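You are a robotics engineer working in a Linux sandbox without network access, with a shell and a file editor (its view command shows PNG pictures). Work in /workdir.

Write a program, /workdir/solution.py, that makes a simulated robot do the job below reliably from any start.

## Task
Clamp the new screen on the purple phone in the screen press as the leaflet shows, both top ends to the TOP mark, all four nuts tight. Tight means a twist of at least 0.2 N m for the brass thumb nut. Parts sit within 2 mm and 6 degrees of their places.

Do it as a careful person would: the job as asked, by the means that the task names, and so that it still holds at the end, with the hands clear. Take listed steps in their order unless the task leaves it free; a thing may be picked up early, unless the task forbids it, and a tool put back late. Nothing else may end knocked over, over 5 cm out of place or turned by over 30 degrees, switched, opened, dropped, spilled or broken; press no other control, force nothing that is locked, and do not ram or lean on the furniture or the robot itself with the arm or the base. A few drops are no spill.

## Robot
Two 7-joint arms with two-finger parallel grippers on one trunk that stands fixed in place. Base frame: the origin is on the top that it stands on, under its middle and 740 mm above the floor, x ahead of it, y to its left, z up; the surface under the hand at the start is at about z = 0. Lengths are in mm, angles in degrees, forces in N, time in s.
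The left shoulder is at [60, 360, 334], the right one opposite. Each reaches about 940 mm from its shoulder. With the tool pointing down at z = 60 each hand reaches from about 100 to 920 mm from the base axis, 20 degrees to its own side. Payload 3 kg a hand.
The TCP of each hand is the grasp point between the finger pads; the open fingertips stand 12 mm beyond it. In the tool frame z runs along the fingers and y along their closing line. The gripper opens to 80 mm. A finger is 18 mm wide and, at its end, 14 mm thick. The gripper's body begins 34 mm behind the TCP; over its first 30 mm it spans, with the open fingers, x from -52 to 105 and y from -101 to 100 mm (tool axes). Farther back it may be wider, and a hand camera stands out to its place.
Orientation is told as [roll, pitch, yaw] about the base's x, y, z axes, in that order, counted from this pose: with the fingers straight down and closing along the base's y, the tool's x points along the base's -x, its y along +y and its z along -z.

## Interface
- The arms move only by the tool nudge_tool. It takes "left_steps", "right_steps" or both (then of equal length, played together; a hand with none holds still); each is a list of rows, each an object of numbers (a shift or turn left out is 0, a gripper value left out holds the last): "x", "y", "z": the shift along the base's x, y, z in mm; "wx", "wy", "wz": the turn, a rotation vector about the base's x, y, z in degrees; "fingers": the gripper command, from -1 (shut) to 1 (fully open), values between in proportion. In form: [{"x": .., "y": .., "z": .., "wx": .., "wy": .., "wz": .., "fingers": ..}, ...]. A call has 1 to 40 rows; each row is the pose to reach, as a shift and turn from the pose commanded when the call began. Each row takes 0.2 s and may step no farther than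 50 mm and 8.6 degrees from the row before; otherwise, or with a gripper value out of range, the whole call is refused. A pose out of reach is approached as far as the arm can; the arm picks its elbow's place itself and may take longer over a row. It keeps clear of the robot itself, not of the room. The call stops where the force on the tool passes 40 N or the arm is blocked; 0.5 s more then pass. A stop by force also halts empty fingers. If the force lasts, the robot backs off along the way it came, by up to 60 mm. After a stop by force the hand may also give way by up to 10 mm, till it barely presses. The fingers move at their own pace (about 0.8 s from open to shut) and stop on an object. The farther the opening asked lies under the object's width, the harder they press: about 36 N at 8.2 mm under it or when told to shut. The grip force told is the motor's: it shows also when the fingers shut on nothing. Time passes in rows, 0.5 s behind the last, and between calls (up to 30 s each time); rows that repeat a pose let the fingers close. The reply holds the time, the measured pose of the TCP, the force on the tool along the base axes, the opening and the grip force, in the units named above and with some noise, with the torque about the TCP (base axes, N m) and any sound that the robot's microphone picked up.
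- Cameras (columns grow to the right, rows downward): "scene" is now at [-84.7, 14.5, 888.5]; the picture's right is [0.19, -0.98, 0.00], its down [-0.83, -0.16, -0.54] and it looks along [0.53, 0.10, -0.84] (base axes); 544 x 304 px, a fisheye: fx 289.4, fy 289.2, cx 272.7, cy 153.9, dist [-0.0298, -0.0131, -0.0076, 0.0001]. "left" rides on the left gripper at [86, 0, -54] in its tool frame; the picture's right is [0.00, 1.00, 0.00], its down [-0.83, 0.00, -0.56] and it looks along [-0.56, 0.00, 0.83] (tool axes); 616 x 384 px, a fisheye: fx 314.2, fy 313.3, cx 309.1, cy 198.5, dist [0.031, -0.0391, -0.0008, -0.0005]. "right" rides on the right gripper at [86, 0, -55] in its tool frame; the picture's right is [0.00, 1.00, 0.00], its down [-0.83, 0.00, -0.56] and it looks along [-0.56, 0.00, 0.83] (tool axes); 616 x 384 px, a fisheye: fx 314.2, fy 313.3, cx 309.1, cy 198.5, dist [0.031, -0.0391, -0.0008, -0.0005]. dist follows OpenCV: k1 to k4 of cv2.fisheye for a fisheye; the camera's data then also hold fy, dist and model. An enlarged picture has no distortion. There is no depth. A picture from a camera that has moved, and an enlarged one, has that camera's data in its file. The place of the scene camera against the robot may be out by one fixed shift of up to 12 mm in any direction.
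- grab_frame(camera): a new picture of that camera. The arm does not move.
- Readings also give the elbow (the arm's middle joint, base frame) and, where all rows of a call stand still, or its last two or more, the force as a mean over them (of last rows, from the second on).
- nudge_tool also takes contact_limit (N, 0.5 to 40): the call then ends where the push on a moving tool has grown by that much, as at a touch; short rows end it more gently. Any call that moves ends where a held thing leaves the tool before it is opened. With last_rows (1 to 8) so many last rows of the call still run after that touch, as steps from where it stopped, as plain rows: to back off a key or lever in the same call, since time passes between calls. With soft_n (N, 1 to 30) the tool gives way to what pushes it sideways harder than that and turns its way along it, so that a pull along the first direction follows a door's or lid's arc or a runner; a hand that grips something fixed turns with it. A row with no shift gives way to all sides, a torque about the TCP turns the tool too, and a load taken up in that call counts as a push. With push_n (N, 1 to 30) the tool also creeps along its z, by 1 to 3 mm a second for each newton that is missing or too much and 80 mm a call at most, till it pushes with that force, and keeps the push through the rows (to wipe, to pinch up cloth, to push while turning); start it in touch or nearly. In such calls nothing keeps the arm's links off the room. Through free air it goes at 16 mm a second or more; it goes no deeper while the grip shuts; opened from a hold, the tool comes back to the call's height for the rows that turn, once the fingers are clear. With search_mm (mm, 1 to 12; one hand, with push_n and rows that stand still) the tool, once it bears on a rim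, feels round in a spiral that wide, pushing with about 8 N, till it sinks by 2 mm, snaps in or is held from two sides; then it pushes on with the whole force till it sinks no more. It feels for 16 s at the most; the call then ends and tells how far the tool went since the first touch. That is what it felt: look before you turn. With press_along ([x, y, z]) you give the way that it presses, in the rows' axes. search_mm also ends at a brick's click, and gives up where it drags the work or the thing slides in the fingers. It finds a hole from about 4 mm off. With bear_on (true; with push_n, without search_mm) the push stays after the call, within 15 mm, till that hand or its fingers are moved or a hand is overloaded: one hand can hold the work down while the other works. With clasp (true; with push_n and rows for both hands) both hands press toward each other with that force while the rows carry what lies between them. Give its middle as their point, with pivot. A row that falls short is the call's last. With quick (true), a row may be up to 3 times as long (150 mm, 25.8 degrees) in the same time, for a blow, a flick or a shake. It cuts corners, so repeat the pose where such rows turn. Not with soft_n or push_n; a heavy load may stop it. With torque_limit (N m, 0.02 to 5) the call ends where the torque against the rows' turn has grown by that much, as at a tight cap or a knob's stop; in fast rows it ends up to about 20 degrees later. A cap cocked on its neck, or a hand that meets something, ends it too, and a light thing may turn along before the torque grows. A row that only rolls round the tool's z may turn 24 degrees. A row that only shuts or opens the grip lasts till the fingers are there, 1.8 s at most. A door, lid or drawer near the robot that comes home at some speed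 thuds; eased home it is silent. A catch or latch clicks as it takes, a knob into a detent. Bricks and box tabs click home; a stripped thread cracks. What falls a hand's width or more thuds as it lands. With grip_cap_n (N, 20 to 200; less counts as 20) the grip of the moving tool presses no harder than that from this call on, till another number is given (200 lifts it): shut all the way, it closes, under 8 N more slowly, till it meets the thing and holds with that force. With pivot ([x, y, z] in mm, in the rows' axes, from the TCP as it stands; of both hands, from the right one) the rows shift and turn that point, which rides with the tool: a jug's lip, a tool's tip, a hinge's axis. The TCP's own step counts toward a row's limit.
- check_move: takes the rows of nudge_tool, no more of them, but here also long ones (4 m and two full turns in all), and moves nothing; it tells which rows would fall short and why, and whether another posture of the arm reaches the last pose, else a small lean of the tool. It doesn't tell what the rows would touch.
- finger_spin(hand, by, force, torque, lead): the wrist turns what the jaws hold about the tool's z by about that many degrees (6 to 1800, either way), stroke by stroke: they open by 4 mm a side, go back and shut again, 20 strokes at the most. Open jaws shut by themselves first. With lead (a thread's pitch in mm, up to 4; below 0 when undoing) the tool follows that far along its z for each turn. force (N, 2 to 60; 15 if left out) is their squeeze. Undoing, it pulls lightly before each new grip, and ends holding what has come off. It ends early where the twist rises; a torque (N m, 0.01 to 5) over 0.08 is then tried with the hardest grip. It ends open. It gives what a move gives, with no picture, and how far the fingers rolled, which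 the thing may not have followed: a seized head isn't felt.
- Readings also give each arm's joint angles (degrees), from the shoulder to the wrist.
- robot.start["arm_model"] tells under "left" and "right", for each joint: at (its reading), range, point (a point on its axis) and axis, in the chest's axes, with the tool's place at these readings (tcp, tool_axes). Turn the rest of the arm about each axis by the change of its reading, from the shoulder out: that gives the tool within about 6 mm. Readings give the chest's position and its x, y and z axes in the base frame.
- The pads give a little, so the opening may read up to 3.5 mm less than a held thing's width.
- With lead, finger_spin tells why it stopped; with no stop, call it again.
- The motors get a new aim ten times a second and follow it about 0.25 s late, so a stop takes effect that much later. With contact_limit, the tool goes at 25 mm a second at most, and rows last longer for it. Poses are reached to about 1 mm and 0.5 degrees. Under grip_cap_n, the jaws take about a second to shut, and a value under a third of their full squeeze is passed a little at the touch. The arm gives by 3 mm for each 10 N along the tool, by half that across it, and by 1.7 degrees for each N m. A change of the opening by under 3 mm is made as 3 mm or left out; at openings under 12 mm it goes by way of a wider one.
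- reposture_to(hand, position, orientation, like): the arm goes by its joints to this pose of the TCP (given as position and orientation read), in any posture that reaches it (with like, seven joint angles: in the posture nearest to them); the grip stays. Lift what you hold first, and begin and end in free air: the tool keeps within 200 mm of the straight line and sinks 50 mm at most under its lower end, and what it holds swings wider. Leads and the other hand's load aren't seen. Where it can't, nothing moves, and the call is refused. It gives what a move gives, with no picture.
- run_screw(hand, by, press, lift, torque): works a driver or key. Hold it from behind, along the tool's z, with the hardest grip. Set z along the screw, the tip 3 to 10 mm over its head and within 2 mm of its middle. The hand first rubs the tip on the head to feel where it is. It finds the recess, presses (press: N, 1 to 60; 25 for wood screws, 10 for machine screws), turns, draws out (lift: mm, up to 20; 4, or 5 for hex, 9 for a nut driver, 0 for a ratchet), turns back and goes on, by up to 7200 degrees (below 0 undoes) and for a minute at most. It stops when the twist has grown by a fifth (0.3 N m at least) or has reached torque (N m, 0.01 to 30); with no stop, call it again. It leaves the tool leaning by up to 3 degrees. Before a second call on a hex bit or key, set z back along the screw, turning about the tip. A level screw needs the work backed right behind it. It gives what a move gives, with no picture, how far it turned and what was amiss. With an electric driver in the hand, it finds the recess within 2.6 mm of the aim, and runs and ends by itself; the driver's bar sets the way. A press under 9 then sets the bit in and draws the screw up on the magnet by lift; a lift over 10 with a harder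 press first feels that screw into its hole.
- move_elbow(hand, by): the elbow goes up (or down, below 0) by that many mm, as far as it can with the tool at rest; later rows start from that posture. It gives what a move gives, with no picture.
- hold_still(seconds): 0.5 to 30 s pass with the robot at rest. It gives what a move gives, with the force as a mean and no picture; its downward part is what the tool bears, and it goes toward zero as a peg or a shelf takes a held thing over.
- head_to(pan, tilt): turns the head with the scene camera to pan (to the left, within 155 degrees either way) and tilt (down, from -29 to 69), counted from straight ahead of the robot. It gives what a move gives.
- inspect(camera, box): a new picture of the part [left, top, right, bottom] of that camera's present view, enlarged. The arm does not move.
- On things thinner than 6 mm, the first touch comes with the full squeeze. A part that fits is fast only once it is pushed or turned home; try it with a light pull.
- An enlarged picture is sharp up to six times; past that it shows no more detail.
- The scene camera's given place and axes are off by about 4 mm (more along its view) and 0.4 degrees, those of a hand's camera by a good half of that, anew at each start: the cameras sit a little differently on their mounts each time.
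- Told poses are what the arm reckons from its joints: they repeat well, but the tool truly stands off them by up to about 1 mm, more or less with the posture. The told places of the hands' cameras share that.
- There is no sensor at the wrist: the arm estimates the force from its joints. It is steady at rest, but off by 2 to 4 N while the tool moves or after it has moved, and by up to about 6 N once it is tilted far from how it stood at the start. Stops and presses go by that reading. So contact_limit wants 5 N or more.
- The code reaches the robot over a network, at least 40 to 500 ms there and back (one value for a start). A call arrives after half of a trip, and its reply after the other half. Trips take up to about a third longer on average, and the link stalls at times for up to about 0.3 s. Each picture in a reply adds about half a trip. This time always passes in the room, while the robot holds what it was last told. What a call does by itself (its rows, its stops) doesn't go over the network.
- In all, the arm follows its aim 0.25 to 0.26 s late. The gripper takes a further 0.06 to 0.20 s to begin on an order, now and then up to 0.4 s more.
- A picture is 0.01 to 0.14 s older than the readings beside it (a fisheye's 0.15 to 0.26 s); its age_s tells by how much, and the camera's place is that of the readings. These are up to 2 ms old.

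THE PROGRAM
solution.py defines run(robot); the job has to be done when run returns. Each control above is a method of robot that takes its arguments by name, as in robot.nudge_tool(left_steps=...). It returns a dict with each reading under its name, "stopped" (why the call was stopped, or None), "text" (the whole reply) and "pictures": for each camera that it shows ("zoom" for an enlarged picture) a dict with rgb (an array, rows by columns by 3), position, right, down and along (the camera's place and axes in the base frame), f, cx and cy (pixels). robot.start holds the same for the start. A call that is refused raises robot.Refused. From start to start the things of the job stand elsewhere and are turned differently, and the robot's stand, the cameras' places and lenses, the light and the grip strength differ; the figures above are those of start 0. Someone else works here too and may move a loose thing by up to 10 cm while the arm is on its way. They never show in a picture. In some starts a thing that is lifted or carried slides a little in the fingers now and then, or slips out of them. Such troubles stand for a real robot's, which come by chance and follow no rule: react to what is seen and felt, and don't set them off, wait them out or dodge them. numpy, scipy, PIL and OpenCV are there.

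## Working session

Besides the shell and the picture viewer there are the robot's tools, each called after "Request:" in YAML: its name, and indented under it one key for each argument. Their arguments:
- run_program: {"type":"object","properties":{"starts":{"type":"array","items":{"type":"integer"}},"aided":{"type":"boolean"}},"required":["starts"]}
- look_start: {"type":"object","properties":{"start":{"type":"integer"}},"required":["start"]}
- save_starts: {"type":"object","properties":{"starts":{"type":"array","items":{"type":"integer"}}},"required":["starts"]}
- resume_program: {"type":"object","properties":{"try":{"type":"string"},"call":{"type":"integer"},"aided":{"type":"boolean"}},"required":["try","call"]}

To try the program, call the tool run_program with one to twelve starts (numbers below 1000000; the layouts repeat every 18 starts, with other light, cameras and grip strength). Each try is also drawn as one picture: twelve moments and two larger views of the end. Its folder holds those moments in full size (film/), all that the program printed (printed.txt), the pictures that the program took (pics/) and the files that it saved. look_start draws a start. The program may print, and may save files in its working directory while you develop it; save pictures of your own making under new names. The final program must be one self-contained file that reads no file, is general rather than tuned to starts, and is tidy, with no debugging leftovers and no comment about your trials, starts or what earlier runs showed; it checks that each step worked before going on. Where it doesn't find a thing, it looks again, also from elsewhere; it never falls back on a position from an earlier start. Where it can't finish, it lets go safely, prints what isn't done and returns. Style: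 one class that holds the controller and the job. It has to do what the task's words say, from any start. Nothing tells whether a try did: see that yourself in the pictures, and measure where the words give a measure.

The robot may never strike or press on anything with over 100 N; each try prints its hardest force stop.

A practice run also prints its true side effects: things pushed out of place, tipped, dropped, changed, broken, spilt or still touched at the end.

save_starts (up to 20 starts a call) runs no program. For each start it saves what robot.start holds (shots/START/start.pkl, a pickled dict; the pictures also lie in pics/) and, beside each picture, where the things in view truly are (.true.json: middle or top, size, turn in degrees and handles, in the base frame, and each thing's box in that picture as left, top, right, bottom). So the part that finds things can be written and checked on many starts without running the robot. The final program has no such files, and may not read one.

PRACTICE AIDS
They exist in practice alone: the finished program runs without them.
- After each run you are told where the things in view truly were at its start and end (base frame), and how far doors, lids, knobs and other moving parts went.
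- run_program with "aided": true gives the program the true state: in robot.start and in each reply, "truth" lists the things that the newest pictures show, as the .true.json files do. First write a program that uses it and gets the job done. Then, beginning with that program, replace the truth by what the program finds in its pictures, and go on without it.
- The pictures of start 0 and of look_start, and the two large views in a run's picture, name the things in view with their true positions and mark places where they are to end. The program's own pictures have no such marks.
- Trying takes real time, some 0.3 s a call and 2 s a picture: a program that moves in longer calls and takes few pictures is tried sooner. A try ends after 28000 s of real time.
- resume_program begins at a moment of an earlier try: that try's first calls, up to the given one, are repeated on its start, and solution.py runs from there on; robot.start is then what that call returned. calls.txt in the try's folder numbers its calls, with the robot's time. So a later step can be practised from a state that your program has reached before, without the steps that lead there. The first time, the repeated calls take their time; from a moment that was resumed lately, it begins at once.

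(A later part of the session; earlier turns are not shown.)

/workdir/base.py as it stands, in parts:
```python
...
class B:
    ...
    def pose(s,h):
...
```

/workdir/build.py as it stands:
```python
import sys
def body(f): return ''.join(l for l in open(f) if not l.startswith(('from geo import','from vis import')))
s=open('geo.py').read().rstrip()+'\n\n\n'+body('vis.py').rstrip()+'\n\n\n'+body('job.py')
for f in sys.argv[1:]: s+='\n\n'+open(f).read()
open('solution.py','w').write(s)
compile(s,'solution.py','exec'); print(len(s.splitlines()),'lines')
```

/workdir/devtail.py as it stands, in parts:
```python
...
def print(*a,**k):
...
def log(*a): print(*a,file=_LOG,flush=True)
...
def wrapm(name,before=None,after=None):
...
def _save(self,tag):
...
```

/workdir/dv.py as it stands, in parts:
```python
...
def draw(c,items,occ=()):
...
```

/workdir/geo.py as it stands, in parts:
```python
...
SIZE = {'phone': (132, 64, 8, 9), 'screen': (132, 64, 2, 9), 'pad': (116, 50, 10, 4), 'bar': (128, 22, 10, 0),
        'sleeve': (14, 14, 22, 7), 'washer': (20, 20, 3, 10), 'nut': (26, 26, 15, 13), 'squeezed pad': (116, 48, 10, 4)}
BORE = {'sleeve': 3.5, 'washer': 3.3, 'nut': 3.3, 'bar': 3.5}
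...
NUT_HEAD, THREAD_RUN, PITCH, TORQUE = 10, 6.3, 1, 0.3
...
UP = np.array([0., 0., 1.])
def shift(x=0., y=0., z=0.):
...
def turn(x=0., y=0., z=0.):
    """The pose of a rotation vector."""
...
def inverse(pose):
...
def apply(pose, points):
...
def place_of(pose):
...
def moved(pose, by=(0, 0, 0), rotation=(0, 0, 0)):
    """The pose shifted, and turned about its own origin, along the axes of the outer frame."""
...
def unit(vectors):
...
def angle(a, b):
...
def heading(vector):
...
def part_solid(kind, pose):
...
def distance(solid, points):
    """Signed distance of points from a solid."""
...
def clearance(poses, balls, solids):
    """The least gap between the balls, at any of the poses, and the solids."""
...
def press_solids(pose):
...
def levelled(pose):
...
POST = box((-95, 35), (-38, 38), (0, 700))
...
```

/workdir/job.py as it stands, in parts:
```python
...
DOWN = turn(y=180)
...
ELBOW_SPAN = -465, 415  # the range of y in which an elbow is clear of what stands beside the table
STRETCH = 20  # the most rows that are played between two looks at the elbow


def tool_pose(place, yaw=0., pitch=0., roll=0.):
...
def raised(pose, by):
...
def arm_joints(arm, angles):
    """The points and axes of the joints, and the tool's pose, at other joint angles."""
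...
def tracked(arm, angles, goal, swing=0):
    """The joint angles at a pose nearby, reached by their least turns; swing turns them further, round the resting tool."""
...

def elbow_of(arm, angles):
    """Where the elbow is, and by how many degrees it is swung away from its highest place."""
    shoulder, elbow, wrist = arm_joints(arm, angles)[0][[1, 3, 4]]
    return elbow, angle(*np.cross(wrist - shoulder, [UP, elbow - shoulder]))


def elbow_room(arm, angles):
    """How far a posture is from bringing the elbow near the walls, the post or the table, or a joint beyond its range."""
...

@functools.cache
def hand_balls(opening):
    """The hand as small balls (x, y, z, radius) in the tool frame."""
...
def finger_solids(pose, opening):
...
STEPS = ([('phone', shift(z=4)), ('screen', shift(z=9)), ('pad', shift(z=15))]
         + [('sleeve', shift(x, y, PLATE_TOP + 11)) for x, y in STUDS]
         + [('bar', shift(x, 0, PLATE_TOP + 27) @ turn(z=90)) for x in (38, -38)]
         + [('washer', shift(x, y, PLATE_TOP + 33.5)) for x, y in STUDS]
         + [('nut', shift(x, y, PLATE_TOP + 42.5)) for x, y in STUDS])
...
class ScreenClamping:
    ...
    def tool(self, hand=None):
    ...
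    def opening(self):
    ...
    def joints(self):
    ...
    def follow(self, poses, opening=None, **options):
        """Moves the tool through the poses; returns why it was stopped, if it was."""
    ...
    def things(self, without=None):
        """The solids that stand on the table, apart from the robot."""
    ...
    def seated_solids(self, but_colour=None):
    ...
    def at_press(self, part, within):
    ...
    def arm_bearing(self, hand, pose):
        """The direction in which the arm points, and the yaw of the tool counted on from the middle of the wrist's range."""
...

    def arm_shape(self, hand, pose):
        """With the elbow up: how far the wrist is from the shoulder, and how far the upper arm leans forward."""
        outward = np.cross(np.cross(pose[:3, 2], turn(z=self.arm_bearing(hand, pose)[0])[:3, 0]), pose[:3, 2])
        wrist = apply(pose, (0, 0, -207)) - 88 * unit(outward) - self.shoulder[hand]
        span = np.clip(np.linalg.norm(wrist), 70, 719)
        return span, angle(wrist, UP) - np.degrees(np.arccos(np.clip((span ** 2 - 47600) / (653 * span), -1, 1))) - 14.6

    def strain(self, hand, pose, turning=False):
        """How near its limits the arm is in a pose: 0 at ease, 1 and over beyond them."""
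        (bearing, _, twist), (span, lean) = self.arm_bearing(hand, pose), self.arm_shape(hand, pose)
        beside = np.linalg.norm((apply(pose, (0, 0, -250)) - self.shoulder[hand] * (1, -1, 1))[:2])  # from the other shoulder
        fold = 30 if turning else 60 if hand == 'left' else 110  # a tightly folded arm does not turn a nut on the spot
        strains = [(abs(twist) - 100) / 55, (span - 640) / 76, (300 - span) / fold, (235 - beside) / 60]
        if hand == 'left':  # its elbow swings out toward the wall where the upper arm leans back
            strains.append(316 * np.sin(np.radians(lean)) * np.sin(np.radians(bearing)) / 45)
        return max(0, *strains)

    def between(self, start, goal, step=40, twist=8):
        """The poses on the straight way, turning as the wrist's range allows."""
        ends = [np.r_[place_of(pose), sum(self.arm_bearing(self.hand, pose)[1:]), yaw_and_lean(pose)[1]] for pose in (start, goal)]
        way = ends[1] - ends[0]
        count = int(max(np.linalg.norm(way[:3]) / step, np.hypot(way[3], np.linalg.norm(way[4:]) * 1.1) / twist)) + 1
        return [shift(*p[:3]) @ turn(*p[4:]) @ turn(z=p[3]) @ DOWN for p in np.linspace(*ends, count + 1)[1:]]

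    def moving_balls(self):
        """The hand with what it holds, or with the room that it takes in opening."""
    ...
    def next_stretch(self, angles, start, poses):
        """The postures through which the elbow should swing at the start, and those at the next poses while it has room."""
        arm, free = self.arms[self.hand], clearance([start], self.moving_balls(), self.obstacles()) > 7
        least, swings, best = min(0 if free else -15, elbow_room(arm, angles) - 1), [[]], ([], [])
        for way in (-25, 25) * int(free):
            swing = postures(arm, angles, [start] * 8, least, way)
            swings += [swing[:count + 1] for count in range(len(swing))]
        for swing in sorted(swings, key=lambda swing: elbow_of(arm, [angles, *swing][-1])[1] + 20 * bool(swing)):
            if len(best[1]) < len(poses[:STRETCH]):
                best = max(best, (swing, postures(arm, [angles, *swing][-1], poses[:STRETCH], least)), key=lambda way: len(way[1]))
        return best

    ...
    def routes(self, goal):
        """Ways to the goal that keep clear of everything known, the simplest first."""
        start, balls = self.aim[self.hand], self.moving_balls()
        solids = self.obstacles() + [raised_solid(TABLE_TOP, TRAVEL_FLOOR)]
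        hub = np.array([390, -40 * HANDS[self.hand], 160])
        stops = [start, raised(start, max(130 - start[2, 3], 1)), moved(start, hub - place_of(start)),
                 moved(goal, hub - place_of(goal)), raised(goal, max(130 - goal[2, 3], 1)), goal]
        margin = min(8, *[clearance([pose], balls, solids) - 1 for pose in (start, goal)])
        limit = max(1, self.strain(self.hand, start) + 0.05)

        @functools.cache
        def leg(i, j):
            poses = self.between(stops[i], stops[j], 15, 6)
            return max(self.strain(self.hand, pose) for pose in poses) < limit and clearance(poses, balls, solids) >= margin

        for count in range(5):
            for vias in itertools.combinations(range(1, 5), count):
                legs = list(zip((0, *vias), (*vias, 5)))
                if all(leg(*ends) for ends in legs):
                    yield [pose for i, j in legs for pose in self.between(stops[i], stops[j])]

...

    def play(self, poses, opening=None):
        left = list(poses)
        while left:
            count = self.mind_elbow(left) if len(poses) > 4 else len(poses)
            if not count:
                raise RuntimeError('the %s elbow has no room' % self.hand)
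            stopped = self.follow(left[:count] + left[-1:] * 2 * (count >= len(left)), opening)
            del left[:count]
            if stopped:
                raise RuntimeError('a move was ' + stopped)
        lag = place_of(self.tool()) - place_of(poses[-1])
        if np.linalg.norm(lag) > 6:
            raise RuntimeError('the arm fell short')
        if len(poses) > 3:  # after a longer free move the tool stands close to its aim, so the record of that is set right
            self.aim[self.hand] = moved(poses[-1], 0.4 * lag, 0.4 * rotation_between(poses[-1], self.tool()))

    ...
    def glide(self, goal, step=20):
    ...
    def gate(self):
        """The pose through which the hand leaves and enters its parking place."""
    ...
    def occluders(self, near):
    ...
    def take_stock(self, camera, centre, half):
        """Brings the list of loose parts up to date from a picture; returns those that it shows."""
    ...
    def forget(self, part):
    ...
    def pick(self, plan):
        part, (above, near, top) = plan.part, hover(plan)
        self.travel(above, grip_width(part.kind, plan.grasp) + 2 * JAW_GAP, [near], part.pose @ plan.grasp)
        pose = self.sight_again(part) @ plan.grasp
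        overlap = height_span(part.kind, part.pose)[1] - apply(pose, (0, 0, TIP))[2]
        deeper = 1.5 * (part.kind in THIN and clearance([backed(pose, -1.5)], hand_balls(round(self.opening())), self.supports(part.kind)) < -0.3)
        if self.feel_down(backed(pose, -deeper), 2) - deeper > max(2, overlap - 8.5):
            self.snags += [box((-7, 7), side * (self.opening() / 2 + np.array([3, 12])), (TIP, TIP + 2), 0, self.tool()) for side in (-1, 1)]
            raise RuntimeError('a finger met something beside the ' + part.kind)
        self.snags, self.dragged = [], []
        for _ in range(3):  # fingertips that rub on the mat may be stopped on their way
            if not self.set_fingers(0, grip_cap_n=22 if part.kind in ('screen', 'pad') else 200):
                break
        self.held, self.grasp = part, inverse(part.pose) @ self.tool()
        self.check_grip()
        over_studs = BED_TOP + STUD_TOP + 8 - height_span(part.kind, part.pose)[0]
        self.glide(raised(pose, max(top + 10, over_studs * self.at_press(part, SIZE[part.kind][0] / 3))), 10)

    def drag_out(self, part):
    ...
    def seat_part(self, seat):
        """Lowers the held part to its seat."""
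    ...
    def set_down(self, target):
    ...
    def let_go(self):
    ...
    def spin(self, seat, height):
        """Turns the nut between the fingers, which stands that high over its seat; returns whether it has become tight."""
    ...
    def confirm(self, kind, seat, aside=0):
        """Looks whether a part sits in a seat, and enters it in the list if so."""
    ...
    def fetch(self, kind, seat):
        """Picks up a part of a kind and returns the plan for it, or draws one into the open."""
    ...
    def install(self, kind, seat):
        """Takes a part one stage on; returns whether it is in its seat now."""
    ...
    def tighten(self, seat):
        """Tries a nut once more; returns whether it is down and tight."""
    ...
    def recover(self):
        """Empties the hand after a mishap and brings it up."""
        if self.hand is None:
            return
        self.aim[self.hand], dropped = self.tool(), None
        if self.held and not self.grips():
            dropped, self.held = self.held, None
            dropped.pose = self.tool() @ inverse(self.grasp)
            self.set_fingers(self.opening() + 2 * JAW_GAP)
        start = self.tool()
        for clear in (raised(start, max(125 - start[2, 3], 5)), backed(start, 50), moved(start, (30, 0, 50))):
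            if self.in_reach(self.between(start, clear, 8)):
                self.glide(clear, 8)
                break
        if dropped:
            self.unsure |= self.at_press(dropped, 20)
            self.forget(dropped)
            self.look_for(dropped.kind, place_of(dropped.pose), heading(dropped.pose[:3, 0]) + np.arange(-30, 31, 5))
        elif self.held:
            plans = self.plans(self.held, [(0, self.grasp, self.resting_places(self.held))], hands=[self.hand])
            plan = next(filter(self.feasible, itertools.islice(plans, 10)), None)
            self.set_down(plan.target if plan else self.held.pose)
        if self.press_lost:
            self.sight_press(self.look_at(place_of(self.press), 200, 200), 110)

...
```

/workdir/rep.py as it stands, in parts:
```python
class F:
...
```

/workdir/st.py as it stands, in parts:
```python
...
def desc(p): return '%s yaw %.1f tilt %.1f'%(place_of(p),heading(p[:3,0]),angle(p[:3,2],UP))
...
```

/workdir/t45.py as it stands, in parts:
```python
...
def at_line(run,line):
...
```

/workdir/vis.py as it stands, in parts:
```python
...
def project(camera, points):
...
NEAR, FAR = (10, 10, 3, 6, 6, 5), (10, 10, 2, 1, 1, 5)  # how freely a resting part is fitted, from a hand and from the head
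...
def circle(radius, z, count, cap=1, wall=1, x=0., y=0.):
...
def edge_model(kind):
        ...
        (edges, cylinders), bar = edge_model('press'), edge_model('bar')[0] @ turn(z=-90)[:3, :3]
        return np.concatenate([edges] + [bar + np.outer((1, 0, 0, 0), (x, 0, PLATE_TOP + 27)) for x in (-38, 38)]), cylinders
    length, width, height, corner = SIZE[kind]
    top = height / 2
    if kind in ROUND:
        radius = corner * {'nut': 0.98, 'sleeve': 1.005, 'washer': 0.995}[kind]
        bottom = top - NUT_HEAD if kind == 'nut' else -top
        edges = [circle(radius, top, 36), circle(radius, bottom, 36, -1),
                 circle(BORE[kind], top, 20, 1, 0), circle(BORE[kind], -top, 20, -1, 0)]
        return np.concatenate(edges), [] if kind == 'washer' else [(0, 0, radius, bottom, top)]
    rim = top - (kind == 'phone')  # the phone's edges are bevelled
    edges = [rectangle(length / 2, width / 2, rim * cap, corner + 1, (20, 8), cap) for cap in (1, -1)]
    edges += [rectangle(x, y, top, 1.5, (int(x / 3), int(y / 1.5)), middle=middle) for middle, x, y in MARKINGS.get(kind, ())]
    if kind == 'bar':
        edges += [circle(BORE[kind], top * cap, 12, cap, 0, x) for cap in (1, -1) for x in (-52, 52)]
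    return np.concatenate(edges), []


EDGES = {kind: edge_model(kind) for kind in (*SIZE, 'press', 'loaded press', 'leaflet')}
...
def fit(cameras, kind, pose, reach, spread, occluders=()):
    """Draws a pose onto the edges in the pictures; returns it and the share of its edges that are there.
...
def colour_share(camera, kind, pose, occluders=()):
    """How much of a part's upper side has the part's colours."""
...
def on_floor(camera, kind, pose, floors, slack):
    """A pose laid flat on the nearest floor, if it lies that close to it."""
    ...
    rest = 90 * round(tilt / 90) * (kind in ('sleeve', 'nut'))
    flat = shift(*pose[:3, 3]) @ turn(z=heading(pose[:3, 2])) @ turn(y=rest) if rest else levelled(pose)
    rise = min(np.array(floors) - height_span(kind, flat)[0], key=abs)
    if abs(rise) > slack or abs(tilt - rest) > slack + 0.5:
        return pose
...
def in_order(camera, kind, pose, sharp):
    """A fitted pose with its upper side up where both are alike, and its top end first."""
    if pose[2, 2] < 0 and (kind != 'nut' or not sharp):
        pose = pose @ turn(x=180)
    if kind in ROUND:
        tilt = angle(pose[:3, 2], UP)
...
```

```bash
cd /workdir && sed -n '1,36p;100,214p' geo.py; cat t35.py t45.py st.py | head -70
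```

```text
"""Clamps a new screen on the phone in the screen press, in the order of the leaflet.

Lengths are in mm and angles in degrees. A pose is a 4x4 matrix. A solid is a prism with rounded
corners: (pose, half sizes, corner radius). A part's own frame lies at its middle, x along its length
(toward its top end) and z up. The press's frame lies on the middle of its bed, x toward the TOP mark.
"""
import contextlib
import functools
import heapq
import itertools
from types import SimpleNamespace

import cv2
import numpy as np
from scipy.optimize import least_squares, linprog
from scipy.spatial.transform import Rotation

# ---------------------------------------------------------------------------------------- dimensions

# Length, width, height and corner radius.
SIZE = {'phone': (132, 64, 8, 9), 'screen': (132, 64, 2, 9), 'pad': (116, 50, 10, 4), 'bar': (128, 22, 10, 0),
        'sleeve': (14, 14, 22, 7), 'washer': (20, 20, 3, 10), 'nut': (26, 26, 15, 13), 'squeezed pad': (116, 48, 10, 4)}
BORE = {'sleeve': 3.5, 'washer': 3.3, 'nut': 3.3, 'bar': 3.5}
# The middle and the half sizes of the phone's battery, board and chip, and of the screen's label.
MARKINGS = {'phone': [((-11.7, 0), 35, 25), ((43, 0), 14, 25), ((43, -9), 8, 11)], 'screen': [((48, 0), 7, 15)]}
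ROUND = ('sleeve', 'washer', 'nut')
NUT_HEAD, THREAD_RUN, PITCH, TORQUE = 10, 6.3, 1, 0.3
MAT_TOP, BED_TOP, PLATE_TOP, GUIDE_TOP, STUD_TOP = 3, 16.5, -1.5, 12, 43
STUDS = ((38, -52), (-38, 52), (-38, -52), (38, 52))
PEGS, PEG_TOP = [(x, 130) for x in (-90, -30, 30, 90)] + [(x, 115) for x in (150, 202, 254, 306)], 12
# The ribs on which the flat parts are laid out: their places along the part, and their half sizes.
RIBS, RIB_TOP = {'phone': ((-39.5, 39.5), 3.5, 24), 'screen': ((-39.5, 39.5), 3.5, 24), 'washer': ((0,), 4.5, 12.5)}, 10
LEAFLET_WIDTH, LEAFLET_SLOPE = 420, 57

# ------------------------------------------------------------------------------------------ geometry



def box(xs, ys, zs, radius=0, pose=np.eye(4)):
    """The solid that spans three ranges in the frame of pose."""
    ranges = np.array([xs, ys, zs], float)
    return pose @ shift(*ranges.mean(1)), np.abs(ranges[:, 1] - ranges[:, 0]) / 2, radius


def part_solid(kind, pose):
    return pose, np.array(SIZE[kind][:3]) / 2, SIZE[kind][3]


def distance(solid, points):
    """Signed distance of points from a solid."""
    pose, half, radius = solid
    over = np.abs((points - pose[:3, 3]) @ pose[:3, :3]) - half
    x, y, z = over[..., 0] + radius, over[..., 1] + radius, over[..., 2]
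    side = np.hypot(np.maximum(x, 0), np.maximum(y, 0)) + np.minimum(np.maximum(x, y), 0) - radius
    return np.hypot(np.maximum(side, 0), np.maximum(z, 0)) + np.minimum(np.maximum(side, z), 0)


def extent(solid):
    """The half sizes of the upright box round a solid."""
    return np.abs(solid[0][:3, :3]) @ solid[1]


def top_of(solid):
    return solid[0][2, 3] + extent(solid)[2]


def hidden(points, eye, solids):
    """Which points a solid hides from the eye."""
    sight = points[:, None] + unit(eye - points)[:, None] * np.r_[2:30:1.5, 30:130:3][:, None]
    low, high = sight.min((0, 1), initial=np.inf), sight.max((0, 1), initial=-np.inf)
    result = np.zeros(len(points), bool)
    for solid in solids:
        if (np.abs(place_of(solid[0]) - np.clip(place_of(solid[0]), low, high)) < extent(solid)).all():
            result |= (distance(solid, sight) < 0).any(1)
    return result


def height_span(kind, pose):
    """The lowest and the highest z of a part."""
    half, along = np.array(SIZE[kind][:3]) / 2, np.abs(pose[2, :3])
    reach = half[0] * np.hypot(*along[:2]) + half[2] * along[2] if kind in ROUND else half @ along
    return pose[2, 3] - reach, pose[2, 3] + reach


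def grid(xs, ys, zs, radius):
    return np.array(list(itertools.product(xs, ys, zs, [radius])), float)


def part_balls(kind, pose):
    length, width, height, _ = SIZE[kind]
    radius = min(height / 2, 5)
    balls = grid(*[np.linspace(radius - s / 2, s / 2 - radius, int(s / 8) + 2) for s in (length, width, height)], radius)
    return np.c_[apply(pose, balls[:, :3]), balls[:, 3]]


def clearance(poses, balls, solids):
    """The least gap between the balls, at any of the poses, and the solids."""
    points = np.concatenate([apply(pose, balls[:, :3]) for pose in poses])
    radii, gap = np.tile(balls[:, 3], len(poses)), 15.
    for solid in solids:
        near = (np.abs(points - place_of(solid[0])) < extent(solid) + 40).all(1)
        if near.any():
            gap = min(gap, (distance(solid, points[near]) - radii[near]).min())
    return gap


def settled(kind, pose, solids):
    """A flat part as it would lie on the solids that are under it."""
    half = np.array(SIZE[kind][:3]) / 2
    spots = apply(pose, list(itertools.product(*[np.linspace(1 - s, s - 1, int(s)) for s in half[:2]], [0])))
    spots = spots[distance(part_solid(kind, pose), spots) < -0.9]
    heights = np.zeros(len(spots))
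    for solid in solids:
        under = (distance(solid, spots * (1, 1, 0) + UP * solid[0][2, 3]) < 0) & (spots[:, 2] + 8 > top_of(solid))
        heights = np.maximum(heights, under * top_of(solid))
    height, *slope = linprog((1, 0, 0), -np.c_[np.ones(len(spots)), spots[:, :2] - pose[:2, 3]], -heights, bounds=(None, None)).x
    normal = unit(UP - np.r_[slope, 0])
    return moved(pose, UP * (height + half[2] / normal[2] - pose[2, 3]), np.degrees(np.cross(pose[:3, 2], normal)))


def press_solids(pose):
    solids = [box((-95, 95), (-67.5, 67.5), (-BED_TOP, PLATE_TOP), 5, pose)]
    for x, y in STUDS:
        i, j = np.sign(x), np.sign(y)
        solids += [box((x - 3, x + 3), (y - 3, y + 3), (0, STUD_TOP), 3, pose),
                   box((66.3 * i, 71.3 * i), (20.5 * j, 37.3 * j), (0, GUIDE_TOP), 0, pose),
                   box((54.5 * i, 71.3 * i), (32.3 * j, 37.3 * j), (0, GUIDE_TOP), 0, pose)]
    return solids


def mat_solid(press):
    return box((-335, 335), (-100, 178), (-BED_TOP, MAT_TOP - BED_TOP), 5, press)


def peg_solids(press):
    return [box((x - 3, x + 3), (y - 3, y + 3), (-BED_TOP, PEG_TOP - BED_TOP), 3, press) for x, y in PEGS]


def leaflet_solid(pose):
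    return box((-4, 8), (-LEAFLET_WIDTH / 2, LEAFLET_WIDTH / 2), (0, 315), 0, pose @ turn(y=90 - LEAFLET_SLOPE))


def levelled(pose):
    return shift(*pose[:3, 3]) @ turn(z=heading(pose[:3, 0]))


# The foot and the bracket of the post that carries the head, and the feet of the arms; then what stands on them.
ROBOT_FEET = [box((-52, 52), (-52, 52), (0, 55), 52), box((-95, 78), (-33, 33), (75, 125)),
              *[box((-95, 150), (y - 110, y + 110), (0, 50), 50) for y in (-360, 360)]]
POST = box((-95, 35), (-38, 38), (0, 700))
ROBOT_UPRIGHTS = [POST, *[box((-20, 140), (y - 80, y + 80), (0, 420), 80) for y in (-360, 360)]]
from t23 import *
import sys
def setup(run,st,call):
    j=state('%s/state_%d.pkl'%(run,st))
    L=open(run+'/log.txt').read().split('\n')
    i=[k for k,l in enumerate(L) if l.startswith('   #%d inspect'%call)][0]
    hand=re.search(r"'camera': '(\w+)'",L[i]).group(1)
    l=[l for l in L[:i] if ' p[' in l][-1]
    p,o=[eval(x) for x in re.search(r'p(\[.*?\]) o(\[.*?\])',l).groups()]
    w=float(re.search(r' w([\d.]+)',l).group(1))
    j.hand=hand; j.reading={hand+'_position':p,hand+'_orientation':o,hand+'_grip_width':w}
    c=cam(pic_of(run,call)); c=posed(c,c.pose@j.mount_error[hand])
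    return j,c
if __name__=='__main__':
    run='runs/022_start14'
    ims=[]
    for call in (74,77,91):
        j,c=setup(run,68,call); part=j.held; j.held=None; j.forget(part)
        occ=j.occluders(True)
        place=np.array([265,43,30.])
        for off in ((0,0,0),(0,50,0)):
            fl=j.floors('screen',True,place+off)
            pose,score=find_part(c,'screen',place+off,27,-90+np.arange(-30,31,5),fl,occ)
            print(call,fl,desc(pose),score)
        pose=shift(270,77,29)@turn(z=-90)@turn(y=3)
        pose,score=fit([c],'screen',pose,3,NEAR,occ); print('   from truth',desc(pose),score,colour_share(c,'screen',pose,occ))
        ims.append(draw(c,[('screen',pose)],occ))
    cv2.imwrite('v/a.png',np.hstack([cv2.resize(i,(600,600)) for i in ims]))
from t35 import *
import re
def at_line(run,line):
    L=open(run+'/log.txt').read().split('\n')
    call=[int(m.group(1)) for l in L[:line] for m in [re.match(r"   #(\d+) inspect",l)] if m][-1]
    st=max(int(f.split('_')[-1][:-4]) for f in glob.glob(run+'/state_*.pkl') if int(f.split('_')[-1][:-4])<=call)
    return (*setup(run,st,call),call)
if __name__=='__main__':
  ims=[]
  for run,line in (('runs/025_start17',790),('runs/025_start7',531),('runs/025_start10',466)):
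    j,c,call=at_line(run,line)
    print([place_of(r[0]).round().tolist() for r in j.ribs])
    p=min(j.loose('washer'),key=lambda p:np.linalg.norm(project(c,place_of(p.pose))-np.array(c.image.shape[1::-1])/2)); 
    P=j.take_stock(c,place_of(p.pose),78); print([(p.kind,desc(p.pose),p.score) for p in P])
    q=[p for p in P if p.kind=='washer'][0].pose; fl=moved(levelled(q),UP*(4.5-q[2,3]))
    r=fit([c],'washer',fl,1.5,(3,3,1,.1,.1,1),j.occluders(True)); print('flat',desc(r[0]),r[1])
    im=draw(c,[('washer',q)],j.occluders(True)); u=project(c,place_of(q)).astype(int); ims.append(cv2.resize(im[max(u[1]-130,0):u[1]+130,max(u[0]-130,0):u[0]+130],(440,440)))
  cv2.imwrite('v/a.png',np.hstack(ims))
from job import *
import pickle,time
np.set_printoptions(suppress=True,precision=2,linewidth=170)
def desc(p): return '%s yaw %.1f tilt %.1f'%(place_of(p),heading(p[:3,0]),angle(p[:3,2],UP))
def tdesc(p): y,l=yaw_and_lean(p); return '%s yaw %.1f lean %s'%(place_of(p),y,l[:2])
def state(f):
    j=ScreenClamping.__new__(ScreenClamping); vars(j).update(pickle.load(open(f,'rb')))
    for k,v in dict(mat=j.press,barred={'left':[],'right':[]},press_lost=False).items():
        if not hasattr(j,k): setattr(j,k,v)
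    for k,v in dict(laid_out={},dragged=[],troubles=0).items():
        if not hasattr(j,k): setattr(j,k,v)
    return j
def show(j,part,seat,n=2):
    t=time.process_time()
    for p in itertools.islice(j.plans_for(part,seat),n):
        print('    ',p.hand,'direct' if p.direct else 'stage','%.2f'%p.cost,'pick',tdesc(part.pose@p.grasp),'put',tdesc(p.target@p.grasp),'' if p.direct else 'tilt %.0f'%angle(p.target[:3,2],UP),'%.1fs'%(time.process_time()-t))
    print('     done %.1fs'%(time.process_time()-t))
_state=state
def state(f):
    j=_state(f)
    if not hasattr(j,'ribs'):
        j.ribs=[b for s in j.stands for b in ([s] if s[1][0]<20 else [box((a-3.5,a+3.5),(-24,24),(-5,5),0,s[0]) for a in (-39.5,39.5)])]
        j.snags=[]; j.unsure=j.upset
    return j
```

```bash
cd /workdir && sed -n '136,208p' vis.py && sed -n '686,703p' runs/027_start0/log.txt | cut -c1-160 && cat > t53.py <<'E'
from t45 import *
import vis
run='runs/027_start0'
j,c,call=at_line(run,689)
p=[p for p in j.take_stock(c,np.array([354,-124,15.]),78) if p.kind=='nut']
for q in p: print(call,desc(q.pose),q.score)
q=min(p,key=lambda q:np.linalg.norm(place_of(q.pose)-(354,-124,15)))
occ=j.occluders(True)
base=vis.EDGES['nut']
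for r in (None,5.5,6,6.5,7):
    vis.EDGES['nut']=base if r is None else (np.concatenate([base[0],circle(r,-7.5,24,-1,0)]),base[1])
    a=fit([c],'nut',q.pose,2,NEAR,occ); b=fit([c],'nut',q.pose@shift(z=5)@turn(x=180),2,NEAR,occ)
    print(r,'%.2f'%a[1],desc(a[0]),'| flipped %.2f'%b[1],desc(b[0]))
im=draw(c,[('nut',b[0])],occ); u=project(c,place_of(b[0])).astype(int); cv2.imwrite('v/a.png',cv2.resize(im[max(u[1]-130,0):u[1]+130,max(u[0]-130,0):u[0]+130],(520,520)))
E
python t53.py
```

```text
def visible_edges(kind, pose, eye, occluders=()):
    """Points and tangents, in the thing's frame, of the edges that the eye sees."""
    edges, cylinders = EDGES[kind]
    local_eye = apply(inverse(pose), eye)
    facing = np.einsum('nkj,nj->nk', edges[:, 2:], unit(local_eye - edges[:, 0]))
    seen = [edges[facing.max(1) > np.where(edges[:, 2].any(1), 0, 0.12)]]
    for x, y, radius, low, high in cylinders:
        toward = (local_eye - (x, y, 0)) * (1, 1, 0)
        if np.linalg.norm(toward) > 0.2 * np.linalg.norm(local_eye):
            lean = radius / np.linalg.norm(toward)
            for side in (-1, 1):
                foot = (x, y, 0) + radius * (lean * unit(toward) + side * np.sqrt(1 - lean ** 2) * np.cross(UP, unit(toward)))
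                seen.append(line(foot + UP * low, foot + UP * high, 16 if kind == 'sleeve' else 8))
    seen = np.concatenate(seen)
    seen = seen[~hidden(apply(pose, seen[:, 0]), eye, occluders)]
    return seen[:, 0], seen[:, 1]


def match_edges(camera, pose, points, tangents, reach):
    """For each edge sample the picture's edge across it: pixel, normal and strength (0 where there is none)."""
    pixels = project(camera, apply(pose, points))
    along = unit(project(camera, apply(pose, points + 0.1 * tangents)) - pixels)
    normals = along[:, ::-1] * (-1, 1)
    offsets = np.arange(-np.ceil(reach) - 1, np.ceil(reach) + 1.1, 0.5)
    across = pixels[:, None] + offsets[:, None] * normals[:, None]
    profile = np.mean([sample(camera, across + k * along[:, None]) for k in (-2, -1, 0, 1, 2)], 0)
    contrast = np.linalg.norm(profile[:, 4:] - profile[:, :-4], axis=2) / np.sqrt(profile[:, 2:-2].mean(2) + 10)
    before, here, after = contrast[:, :-2], contrast[:, 1:-1], contrast[:, 2:]
    nearness = np.exp(-(offsets[3:-3] / reach) ** 2 * 1.5)
    merit = np.where((here >= before) & (here > after) & (here > 0.35), here / (here + 1.2) * nearness, 0)
    rows, best = np.arange(len(points)), merit.argmax(1)
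    before, here, after = before[rows, best], here[rows, best], after[rows, best]
    offset = offsets[best + 3] + 0.25 * (before - after) / np.minimum(before - 2 * here + after, -1e-6)
    strength = np.where((merit[rows, best] > 0) & in_picture(camera, pixels, 4), np.minimum(here / 1.0, 1), 0)
    return pixels + normals * np.clip(offset, -reach, reach)[:, None], normals, strength


def fit(cameras, kind, pose, reach, spread, occluders=()):
    """Draws a pose onto the edges in the pictures; returns it and the share of its edges that are there.

    reach is how far off the edges may be, spread how far the pose may be: along and about x, y and z.
    """
    start, stiffness = pose, 1 / np.asarray(spread, float) ** 2
    scales = [camera.focus[0] / np.linalg.norm(place_of(camera.pose) - place_of(pose)) for camera in cameras]
    score = 0
    for share in (1, 0.7, 0.5, 0.3, 0.15, 0):
        if share in (1, 0.5, 0.15):
            models = [visible_edges(kind, pose, place_of(camera.pose), occluders) for camera in cameras]
        found = [(camera, points, max(2.5, share * reach * scale), *match_edges(camera, pose, points, tangents, max(2.5, share * reach * scale)))
                 for camera, scale, (points, tangents) in zip(cameras, scales, models) if len(points)]
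        if not found:
            return start, 0

        def errors(trial):
            return np.concatenate([((project(c, apply(trial, p)) - q) * n).sum(1) for c, p, _, q, n, _ in found])

        strength = np.concatenate([f[5] for f in found])
        tolerance = np.concatenate([np.full(len(f[1]), f[2] / 3) for f in found])
        for _ in range(3):
            error = errors(pose)
            slope = np.stack([errors(moved(pose, d[:3], d[3:])) - error for d in np.eye(6) * 0.01], 1) / 0.01
            weight = strength / (1 + (error / tolerance) ** 2) / (2 * tolerance) ** 2
            drift = np.r_[place_of(pose) - place_of(start), rotation_between(start, pose)]
            step = -np.linalg.solve(slope.T @ (slope * weight[:, None]) + np.diag(stiffness),
                                    slope.T @ (weight * error) + stiffness * drift)
            pose = moved(pose, step[:3], step[3:])
        framed = np.concatenate([in_picture(f[0], f[3], 4) for f in found])
        slack = np.concatenate([np.full(len(f[1]), max(1.0, 0.3 * scale)) for f, scale in zip(found, scales)])
        score = (strength * np.exp(-0.5 * (errors(pose) / slack) ** 2)).sum() / max(framed.sum(), 0.6 * len(framed), 25)
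    return pose, float(score)

SEAT nut None
   #468 t710 nudge_tool l  p[352.6, -120.8, 105.1] o[-0.1, -0.2, -150.1] F[0.7, 2.0, 1.1] w80.1 g0 el[142, 176, 591] q7=-98 q4=124 q3=-12
   #469 inspect {'camera': 'left', 'box': [198, 65, 418, 285]}
STOCK 0.2s 
     nut [ 352.81 -120.19   12.41] yaw -90.3 tilt 29.0 0.85 TRUE [354.0, -124.0, 16.0] yaw -143.0 tilt 151
PLAN True nut direct left cost 1.48 pick [ 352.77 -125.92   22.73] yaw -90.3 lean [29.02 -0.17] put [364.95  22.8   69.3 ] yaw -90.0 lean [-0. -0.]
   #473 t714 nudge_tool l  p[352.8, -139.0, 45.9] o[0.0, 29.0, -90.3] F[-0.7, 3.0, -0.9] w33.0 g0 el[115, 81, 494] q7=-32 q4=96 q3=-26
   #474 inspect {'camera': 'left', 'box': [218, 158, 396, 336]}
  fit sight_again nut 0.56 d[ 0.11 -0.16  0.24] r[-0.  0.  0.]
  fit sight_again nut 0.75 d[-0.03 -0.92 -0.12] r[ 0.02 -0.   -0.  ]
   #475 t718 nudge_tool l {'contact_limit': 8} p[352.4, -126.1, 22.8] o[0.0, 29.0, -90.3] F[-1.1, 1.3, 0.9] w33.0 g0 el[117, 78, 489] q7=-32 q4=99 q3=-26
FELT d[-0.48 -0.03 -0.17] r[-0.02 -0.    0.03]
   #476 t719 nudge_tool l {'grip_cap_n': 200} p[352.4, -126.2, 22.9] o[0.0, 29.0, -90.3] F[-1.1, 1.1, 1.1] w25.1 g36 el[117, 78, 489] q7=-32 q4=99 q3=-26
   #477 t720 nudge_tool l  p[353.0, -125.5, 59.1] o[0.0, 29.0, -90.3] F[-0.7, 2.6, -2.0] w25.1 g36 el[115, 91, 510] q7=-31 q4=100 q3=-26
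   #479 t723 nudge_tool l  p[362.9, 23.7, 91.0] o[0.0, 0.0, -90.0] F[-1.2, 0.4, 0.3] w25.1 g36 el[127, 223, 623] q7=-54 q4=146 q3=-28
   #480 inspect {'camera': 'left', 'box': [115, 0, 499, 384]}
   #481 inspect {'camera': 'left', 'box': [219, 208, 395, 384]}
  fit sight_in_hand nut 0.49 d[ 1.19 -0.62 -0.78] r[ 0.01  0.04 -0.  ]
469 [ 352.86 -120.19   12.5 ] yaw -90.2 tilt 29.2 0.8364769482619984
None 0.75 [ 352.54 -120.38   11.87] yaw -90.2 tilt 28.6 | flipped 0.84 [ 352.45 -122.81   16.11] yaw -90.2 tilt 151.2
5.5 0.75 [ 352.54 -120.38   11.87] yaw -90.2 tilt 28.6 | flipped 0.68 [ 352.51 -122.79   16.23] yaw -90.2 tilt 151.2
6 0.75 [ 352.54 -120.38   11.87] yaw -90.2 tilt 28.6 | flipped 0.76 [ 352.44 -122.83   16.11] yaw -90.2 tilt 151.5
6.5 0.75 [ 352.54 -120.38   11.87] yaw -90.2 tilt 28.6 | flipped 0.83 [ 352.46 -122.81   16.14] yaw -90.2 tilt 151.2
7 0.75 [ 352.54 -120.38   11.87] yaw -90.2 tilt 28.6 | flipped 0.78 [ 352.53 -122.77   16.23] yaw -90.2 tilt 150.6
```

```bash
cd /workdir && rm -rf bak3 && mkdir bak3 && cp geo.py vis.py job.py bak3/ && cat rep.py && sed -n 81,92p geo.py && cat > e_l.py <<'E'
from rep import F
v=F('vis.py')
v("""    flat = shift(*pose[:3, 3]) @ turn(z=heading(pose[:3, 2])) @ turn(y=rest) if rest else levelled(pose)
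""","""    flat = moved(pose, rotation=unit(np.cross(UP, pose[:3, 2])) * (rest - tilt)) if rest else levelled(pose)
""")
v("""                 circle(BORE[kind], top, 20, 1, 0), circle(BORE[kind], -top, 20, -1, 0)]
""","""                 circle(BORE[kind], top, 20, 1, 0), circle(BORE[kind], -top, 20, -1, 0)]
        edges += [circle(NUT_HUB, -top, 20, -1, 0)] * (kind == 'nut')
""")
v("""    if pose[2, 2] < 0 and (kind != 'nut' or not sharp):
        pose = pose @ turn(x=180)
""","""    if kind == 'nut' and sharp:  # only its hub tells which way round it lies
        other, score = fit([camera], kind, pose @ shift(z=SIZE[kind][2] - NUT_HEAD) @ turn(x=180), 2, NEAR)
        pose = other if score > fit([camera], kind, pose, 2, NEAR)[1] + 0.03 else pose
    elif pose[2, 2] < 0:
        pose = pose @ turn(x=180)
""")
F('geo.py')("NUT_HEAD, THREAD_RUN, PITCH, TORQUE = 10, 6.3, 1, 0.3","NUT_HEAD, NUT_HUB, THREAD_RUN, PITCH, TORQUE = 10, 6.5, 6.3, 1, 0.3")
j=F('job.py')
j("""STRETCH = 20  # the most rows that are played between two looks at the elbow
""","""STRETCH = 20  # the most rows that are played between two looks at the elbow
AT_EASE = [0, -20, 0, 150, 0, 50, 0]  # the joint angles of an arm that points straight ahead and down
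""")
j.between("def elbow_of(","@functools.cache\ndef hand_balls",'''def arm_room(arm, angles):
    """How far a posture is from the walls, the post and the table, from the joints' ends and from being wound up."""
    shoulder, elbow, wrist = arm_joints(arm, angles)[0][[1, 3, 4]]
    swivel = angle(*np.cross(wrist - shoulder, [UP, elbow - shoulder]))
    beyond = np.abs(angles - arm.range.mean(1)) - np.ptp(arm.range, axis=1) / 2
    return min(elbow[1] - ELBOW_SPAN[0], ELBOW_SPAN[1] - elbow[1], distance(POST, elbow) - 85, wrist[2] - 135,
               12 - 2 * beyond.max(), 75 - swivel, *80 - np.abs(angles[[2, 4]]))


def postures(arm, angles, poses, least_room, swing=0):
    """The joint angles at each of the poses in turn, for as long as the arm has room."""
    course = itertools.accumulate(poses, lambda last, pose: tracked(arm, last, pose, swing), initial=angles)
    return list(itertools.takewhile(lambda posture: arm_room(arm, posture) > least_room, course))[1:]


''')
j.between("    def arm_shape(","    def between(",'''    def arm_shape(self, hand, pose):
        """With the elbow up: how far the wrist is from the shoulder, how far the upper arm leans forward and the forearm rolls."""
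        plane = turn(z=self.arm_bearing(hand, pose)[0])
        outward = np.cross(np.cross(pose[:3, 2], plane[:3, 0]), pose[:3, 2])
        wrist = apply(pose, (0, 0, -207)) - 88 * unit(outward) - self.shoulder[hand]
        span = np.clip(np.linalg.norm(wrist), 70, 719)
        upper, fore = np.degrees(np.arccos(np.clip((span ** 2 + np.array([-47600, 47600])) / span / (653, 786), -1, 1)))
        down, aside, _ = pose[:3, 2] @ (plane @ turn(y=angle(wrist, UP) + fore + 12.1))[:3, :3]
        return span, angle(wrist, UP) - upper - 14.6, heading((down - 0.1, abs(aside)))

    def strain(self, hand, pose, turning=False):
        """How near its limits the arm is in a pose: 0 at ease, 1 and over beyond them."""
        (bearing, _, twist), (span, lean, roll) = self.arm_bearing(hand, pose), self.arm_shape(hand, pose)
        beside = np.linalg.norm((apply(pose, (0, 0, -250)) - self.shoulder[hand] * (1, -1, 1))[:2])  # from the other shoulder
        fold = 30 if turning else 60 if hand == 'left' else 110  # a tightly folded arm does not turn a nut on the spot
        strains = [(abs(twist) - 100) / 55, (span - 640) / 76, (300 - span) / fold, (235 - beside) / 60, (roll - 40) / 35]
        if hand == 'left':  # its elbow swings out toward the wall where the upper arm leans back
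            strains.append(316 * np.sin(np.radians(lean)) * np.sin(np.radians(bearing)) / 45)
        return max(0, *strains)

''')
j("least, swings, best = min(0 if free else -15, elbow_room(arm, angles) - 1)","least, swings, best = min(0 if free else -15, arm_room(arm, angles) - 1)")
j("key=lambda swing: elbow_of(arm, [angles, *swing][-1])[1] + 20 * bool(swing)):","key=lambda swing: abs([angles, *swing][-1][2]) + 35 * bool(swing)):")
j.between("        margin = min(8, *[clearance([pose], balls, solids) - 1","    def play(",'''        tight = min(8, *[clearance([pose], balls, solids) - 1 for pose in (start, goal)])
        limit = max(1, self.strain(self.hand, start) + 0.05)

        @functools.cache
        def gap(i, j):
            """The least gap on a leg, away from the ends of the way, where it may be tight."""
            poses = self.between(stops[i], stops[j], 15, 6)
            if max(self.strain(self.hand, pose) for pose in poses) >= limit or clearance(poses, balls, solids) < tight:
                return -np.inf
            inner = [pose for pose in poses if all(np.linalg.norm(place_of(pose - end)) > 30 for end in (start, goal))]
            return clearance(inner, balls, solids) if inner and tight < 8 else 8

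        for roomy, count in itertools.product((True, False), range(5)):
            for vias in itertools.combinations(range(1, 5), count):
                legs = list(zip((0, *vias), (*vias, 5)))
                if all(gap(*leg) >= tight for leg in legs) and all(gap(*leg) >= 8 for leg in legs) == roomy:
                    yield [pose for i, j in legs for pose in self.between(stops[i], stops[j])]

    def repose(self, pose, posture):
        """Takes the arm by its joints to a pose, in the posture nearest to the one given."""
        orientation = Rotation.from_matrix((pose @ DOWN)[:3, :3]).as_euler('xyz', degrees=True)
        if self.call('reposture_to', hand=self.hand, position=place_of(pose).tolist(), orientation=orientation.tolist(),
                     like=list(map(float, posture)))['stopped']:
            raise RuntimeError('the %s arm does not change its posture' % self.hand)
        self.aim[self.hand] = pose

    def mind_elbow(self, poses=()):
        """Swings the elbow up, or to where it has room for the poses; returns how many of them may be played from there."""
        pose, arm = self.aim[self.hand], self.arms[self.hand]
        swing, ahead = self.next_stretch(self.joints(), pose, poses or [pose])
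        with contextlib.suppress(self.robot.Refused):
            for posture in swing:
                self.repose(pose, posture)
        return len(postures(arm, self.joints(), poses[:len(ahead)], min(-15, arm_room(arm, self.joints()) - 1)))

''')
j("""        self.glide(raised(pose, max(top + 10, over_studs * self.at_press(part, SIZE[part.kind][0] / 3))), 10)
""","""        rise = max(top + 10, over_studs * self.at_press(part, SIZE[part.kind][0] / 3))
        out = moved(pose, self.way_out())
        self.play(self.between(pose, out, 10) + self.between(out, raised(out, rise - (out - pose)[2, 3]), 10))

    def way_out(self):
        \"\"\"The first stretch of a lift: straight up, unless the held part would catch under one in the press.\"\"\"
        def gap(way, solids):
            return min(clearance([moved(self.tool(), way * share) for share in (0.25, 0.5, 0.75, 1)], self.moving_balls(), solids), 3)

        over = [part_solid(part.kind, part.pose) for part in self.parts if part.seated and part.pose[2, 3] > self.held.pose[2, 3] + 5]
        ways = [30 * (turn(z=yaw) @ turn(y=lean))[:3, 2] for lean in (25, 45, 65) for yaw in range(0, 360, 30)] * (gap(30 * UP, over) < 1)
        return max([30 * UP, *ways], key=lambda way: gap(way, self.things()) + way[2] / 20)
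""")
j("""                self.glide(clear, 8)
                break
""","""                self.glide(clear, 8)
                break
        if not any(map(self.in_reach, itertools.islice(self.routes(self.gate()), 3))):  # the arm has wound itself up
            self.follow(self.between(self.tool(), raised(self.tool(), max(250 - self.tool()[2, 3], 1)), 10))
            self.repose(self.gate(), AT_EASE)
""")
E
python e_l.py && python build.py
```

```text
class F:
    def __init__(s,n): s.n=n; s.s=open(n).read()
    def __call__(s,a,b,n=1):
        assert s.s.count(a)==n,(s.s.count(a),a); s.s=s.s.replace(a,b); s.w()
    def between(s,a,b,new):
        assert s.s.count(a)==1,(s.s.count(a),a)
        i=s.s.index(a); j=s.s.index(b,i+1) if b else len(s.s); s.s=s.s[:i]+new+s.s[j:]; s.w()
    def w(s): open(s.n,'w').write(s.s)
def rotation_between(start, end):
    return Rotation.from_matrix(end[:3, :3] @ start[:3, :3].T).as_rotvec(degrees=True)


def unit(vectors):
    vectors = np.asarray(vectors, float)
    return vectors / np.maximum(np.linalg.norm(vectors, axis=-1, keepdims=True), 1e-9)


def angle(a, b):
    return float(np.degrees(np.arccos(np.clip(unit(a) @ unit(b), -1, 1))))

1862 lines
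```

```bash
cd /workdir && cat > t54.py <<'E'
from t45 import *
for run in sorted(glob.glob('runs/027_start*')+glob.glob('runs/022_start1*')):
    L=open(run+'/log.txt').read().split('\n'); out=[]
    for i,l in enumerate(L):
        if not l.startswith('INHAND nut'): continue
        k=[k for k in range(i) if ' inspect' in L[k]][-2]
        try: j,c,call=at_line(run,k+1)
        except Exception as e: continue
        j.held=None
        tool=j.tool(); nut=part_solid('nut',tool@DOWN@shift(z=-8))
        press=j.press_seen_by.get(j.hand,j.press)
        hiding=finger_solids(tool,j.opening())+[nut]
        press=fit([c],'loaded press',press,2.5,(1.5,1.5,1,.2,.2,.4),hiding+j.seated_solids())[0]
        seat=min((press@s for kk,s in STEPS if kk=='washer'),key=lambda p:np.linalg.norm((p-tool)[:2,3]))
        hiding+=press_solids(press)[1:]
        p,s=fit([c],'washer',seat,1.5,(1,1,1,.1,.1,.1),hiding)
        out.append('%d:%.2f/%.2f'%(call,s,colour_share(c,'washer',p,hiding)))
    print(run[5:],*out)
E
python t54.py 2>&1 | tail -20
```

```text
022_start10 391:0.79/1.00 426:0.84/1.00 460:0.84/1.00 510:0.79/1.00
022_start11 431:0.83/1.00 464:0.87/1.00 509:0.76/1.00 555:0.78/1.00
022_start12 377:0.89/1.00 411:0.84/1.00 473:0.91/1.00 513:0.84/1.00
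022_start13 387:0.80/1.00 425:0.76/1.00 459:0.80/1.00 504:0.80/0.81
022_start14
022_start16 384:0.86/1.00 417:0.86/1.00 459:0.77/1.00 490:0.88/1.00
027_start0 374:0.89/1.00 480:0.84/1.00 586:0.85/1.00 633:0.30/0.00 657:0.51/0.27 684:0.79/1.00
027_start1
027_start10 477:0.86/1.00 611:0.92/1.00 647:0.98/1.00 671:0.94/1.00
027_start15 523:0.85/1.00 554:0.85/1.00 577:0.84/1.00 600:0.84/1.00
027_start17 430:0.71/0.81 523:0.84/1.00 570:0.78/1.00 594:0.42/0.35
027_start4 498:0.90/1.00 552:0.95/1.00 575:0.27/0.60 668:0.62/0.67
027_start6 410:0.83/1.00 433:0.87/1.00 620:0.85/1.00
027_start9 495:0.79/1.00 542:0.77/1.00
```

```bash
cd /workdir && cat > e_m.py <<'E'
from rep import F
j=F('job.py')
j("""            self.unsure = True
            self.glide(raised(target @ self.grasp, entry + 12))
""","""            self.unsure = True
            self.check_washer(camera, target)
            self.glide(raised(target @ self.grasp, entry + 12))
""")
j("""    def lower(self, target):
""","""    def check_washer(self, camera, target):
        \"\"\"Before a nut covers a washer: makes sure that no mishap has taken that off its stud.\"\"\"
        hiding = [*finger_solids(self.tool(), self.opening()), *press_solids(self.press)[1:],
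                  part_solid(self.held.kind, self.tool() @ inverse(self.grasp))]
        for part in self.parts:
            if part.kind == 'washer' and part.seated and part.score < 1 and np.linalg.norm((part.pose - target)[:2, 3]) < 10:
                pose, score = fit([camera], 'washer', raised(target, (part.pose - target)[2, 3]), 1.5, (1, 1, 1, .1, .1, .1), hiding)
                if score * min(1, 0.3 + colour_share(camera, 'washer', pose, hiding)) < 0.4:
                    self.forget(part)
                    raise RuntimeError('a washer is not to be seen on its stud')

    def lower(self, target):
""")
j.between("    def install(self, kind, seat):","    def tighten(",'''    def install(self, kind, seat):
        """Takes a part one stage on toward its seat."""
        if self.unsure and self.hand and self.confirm(kind, seat, 90):
            return
        self.unsure = False
        plan = self.fetch(kind, seat)
        if plan and not plan.direct:
            self.set_down(plan.target)
        elif plan:
            seat = inverse(self.press) @ plan.target
            self.seat_part(raised(seat, THREAD_RUN * (kind == 'nut')))
            if kind == 'nut' and plan.grasp[2, 2] < -0.98:
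                plan.part.pose = plan.target
                self.spin(seat, THREAD_RUN)
            else:
                self.let_go()
            if not self.confirm(kind, seat):
                raise RuntimeError('the %s is not seen to sit in its place' % kind)

    def is_taken(self, seat):
        return any(part.seated and np.linalg.norm(place_of(part.pose - self.press @ seat)) < 2 for part in self.parts)

    def fill(self, seat):
        """Works on the first step of the leaflet that is open; returns whether the seat is taken now."""
        self.install(*next(step for step in STEPS if not self.is_taken(step[1])))
        return self.is_taken(seat)

''')
j("[('fit the ' + kind, self.install, kind, seat) for kind, seat in STEPS]","[('fit the ' + kind, self.fill, seat) for kind, seat in STEPS]")
j("""        self.aim[self.hand], dropped = self.tool(), None
""","""        self.aim[self.hand], dropped = self.tool(), None
        for part in self.parts:
            part.score *= 0.95
""")
j("""        if np.linalg.norm(error[:2, 3]) > (1.4 if kind == 'pad' else 2.5) or not -2.5 < error[2, 3] < 3 + THREAD_RUN * (kind == 'nut'):
""","""        if np.linalg.norm(error[:2, 3]) > (1.4 if kind == 'pad' else 2.5) or abs(error[2, 3] - 0.25) > 2.75 + THREAD_RUN * (kind == 'nut'):
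""")
d=F('devtail.py')
d("wrapm('persist',before=lambda s,a,*r:_save(s,'%s %s'%(a.__name__,[x if isinstance(x,str) else x[:2,3] for x in r])))",
  "wrapm('persist',before=lambda s,a,*r:_save(s,'%s %s'%('g' if a.__name__=='fill' else a.__name__,[y for x in r for y in ([k for k,q in STEPS if q is x][0],x[:2,3])])))")
E
python e_m.py && python build.py && grep -h "^SEAT nut d" runs/022_*/log.txt | sed 's/.*d\[\([^]]*\)\].*/\1/' | awk '{printf "%.1f ",$3}' ; ls shots | tr '\n' ' '
```

```text
1881 lines
0.1 0.9 0.6 0.9 0.2 0.5 0.2 0.8 1.2 0.9 1.8 0.8 0.8 0.9 3.0 1.0 0.7 0.9 0.9 4.6 0.1 0.1 1.6 0.5 5.3 1.2 0.0 0.2 1.2 0.8 0.4 1.1 0.0 1.1 -0.4 0.9 0.5 4.1 0.6 -0.1 0.0 3.8 0.5 0.8 1.2 0.9 4.3 0.1 1.2 -0.1 4.6 0.1 -0.0 -0.3 0.8 0.7 0.6 1.4 1.4 1.1 0.9 0.3 2.5 0.2 0.9 0.7 2.3 -0.4 0.0 0.6 1.9 1.6 0.6 0.8 0.3 -0.1 1.0 4.3 1.5 1.0 0.8 4.5 0.5 1.1 0 1 10 11 12 13 14 15 16 17 2 3 4 5 6 7 8 9 
```

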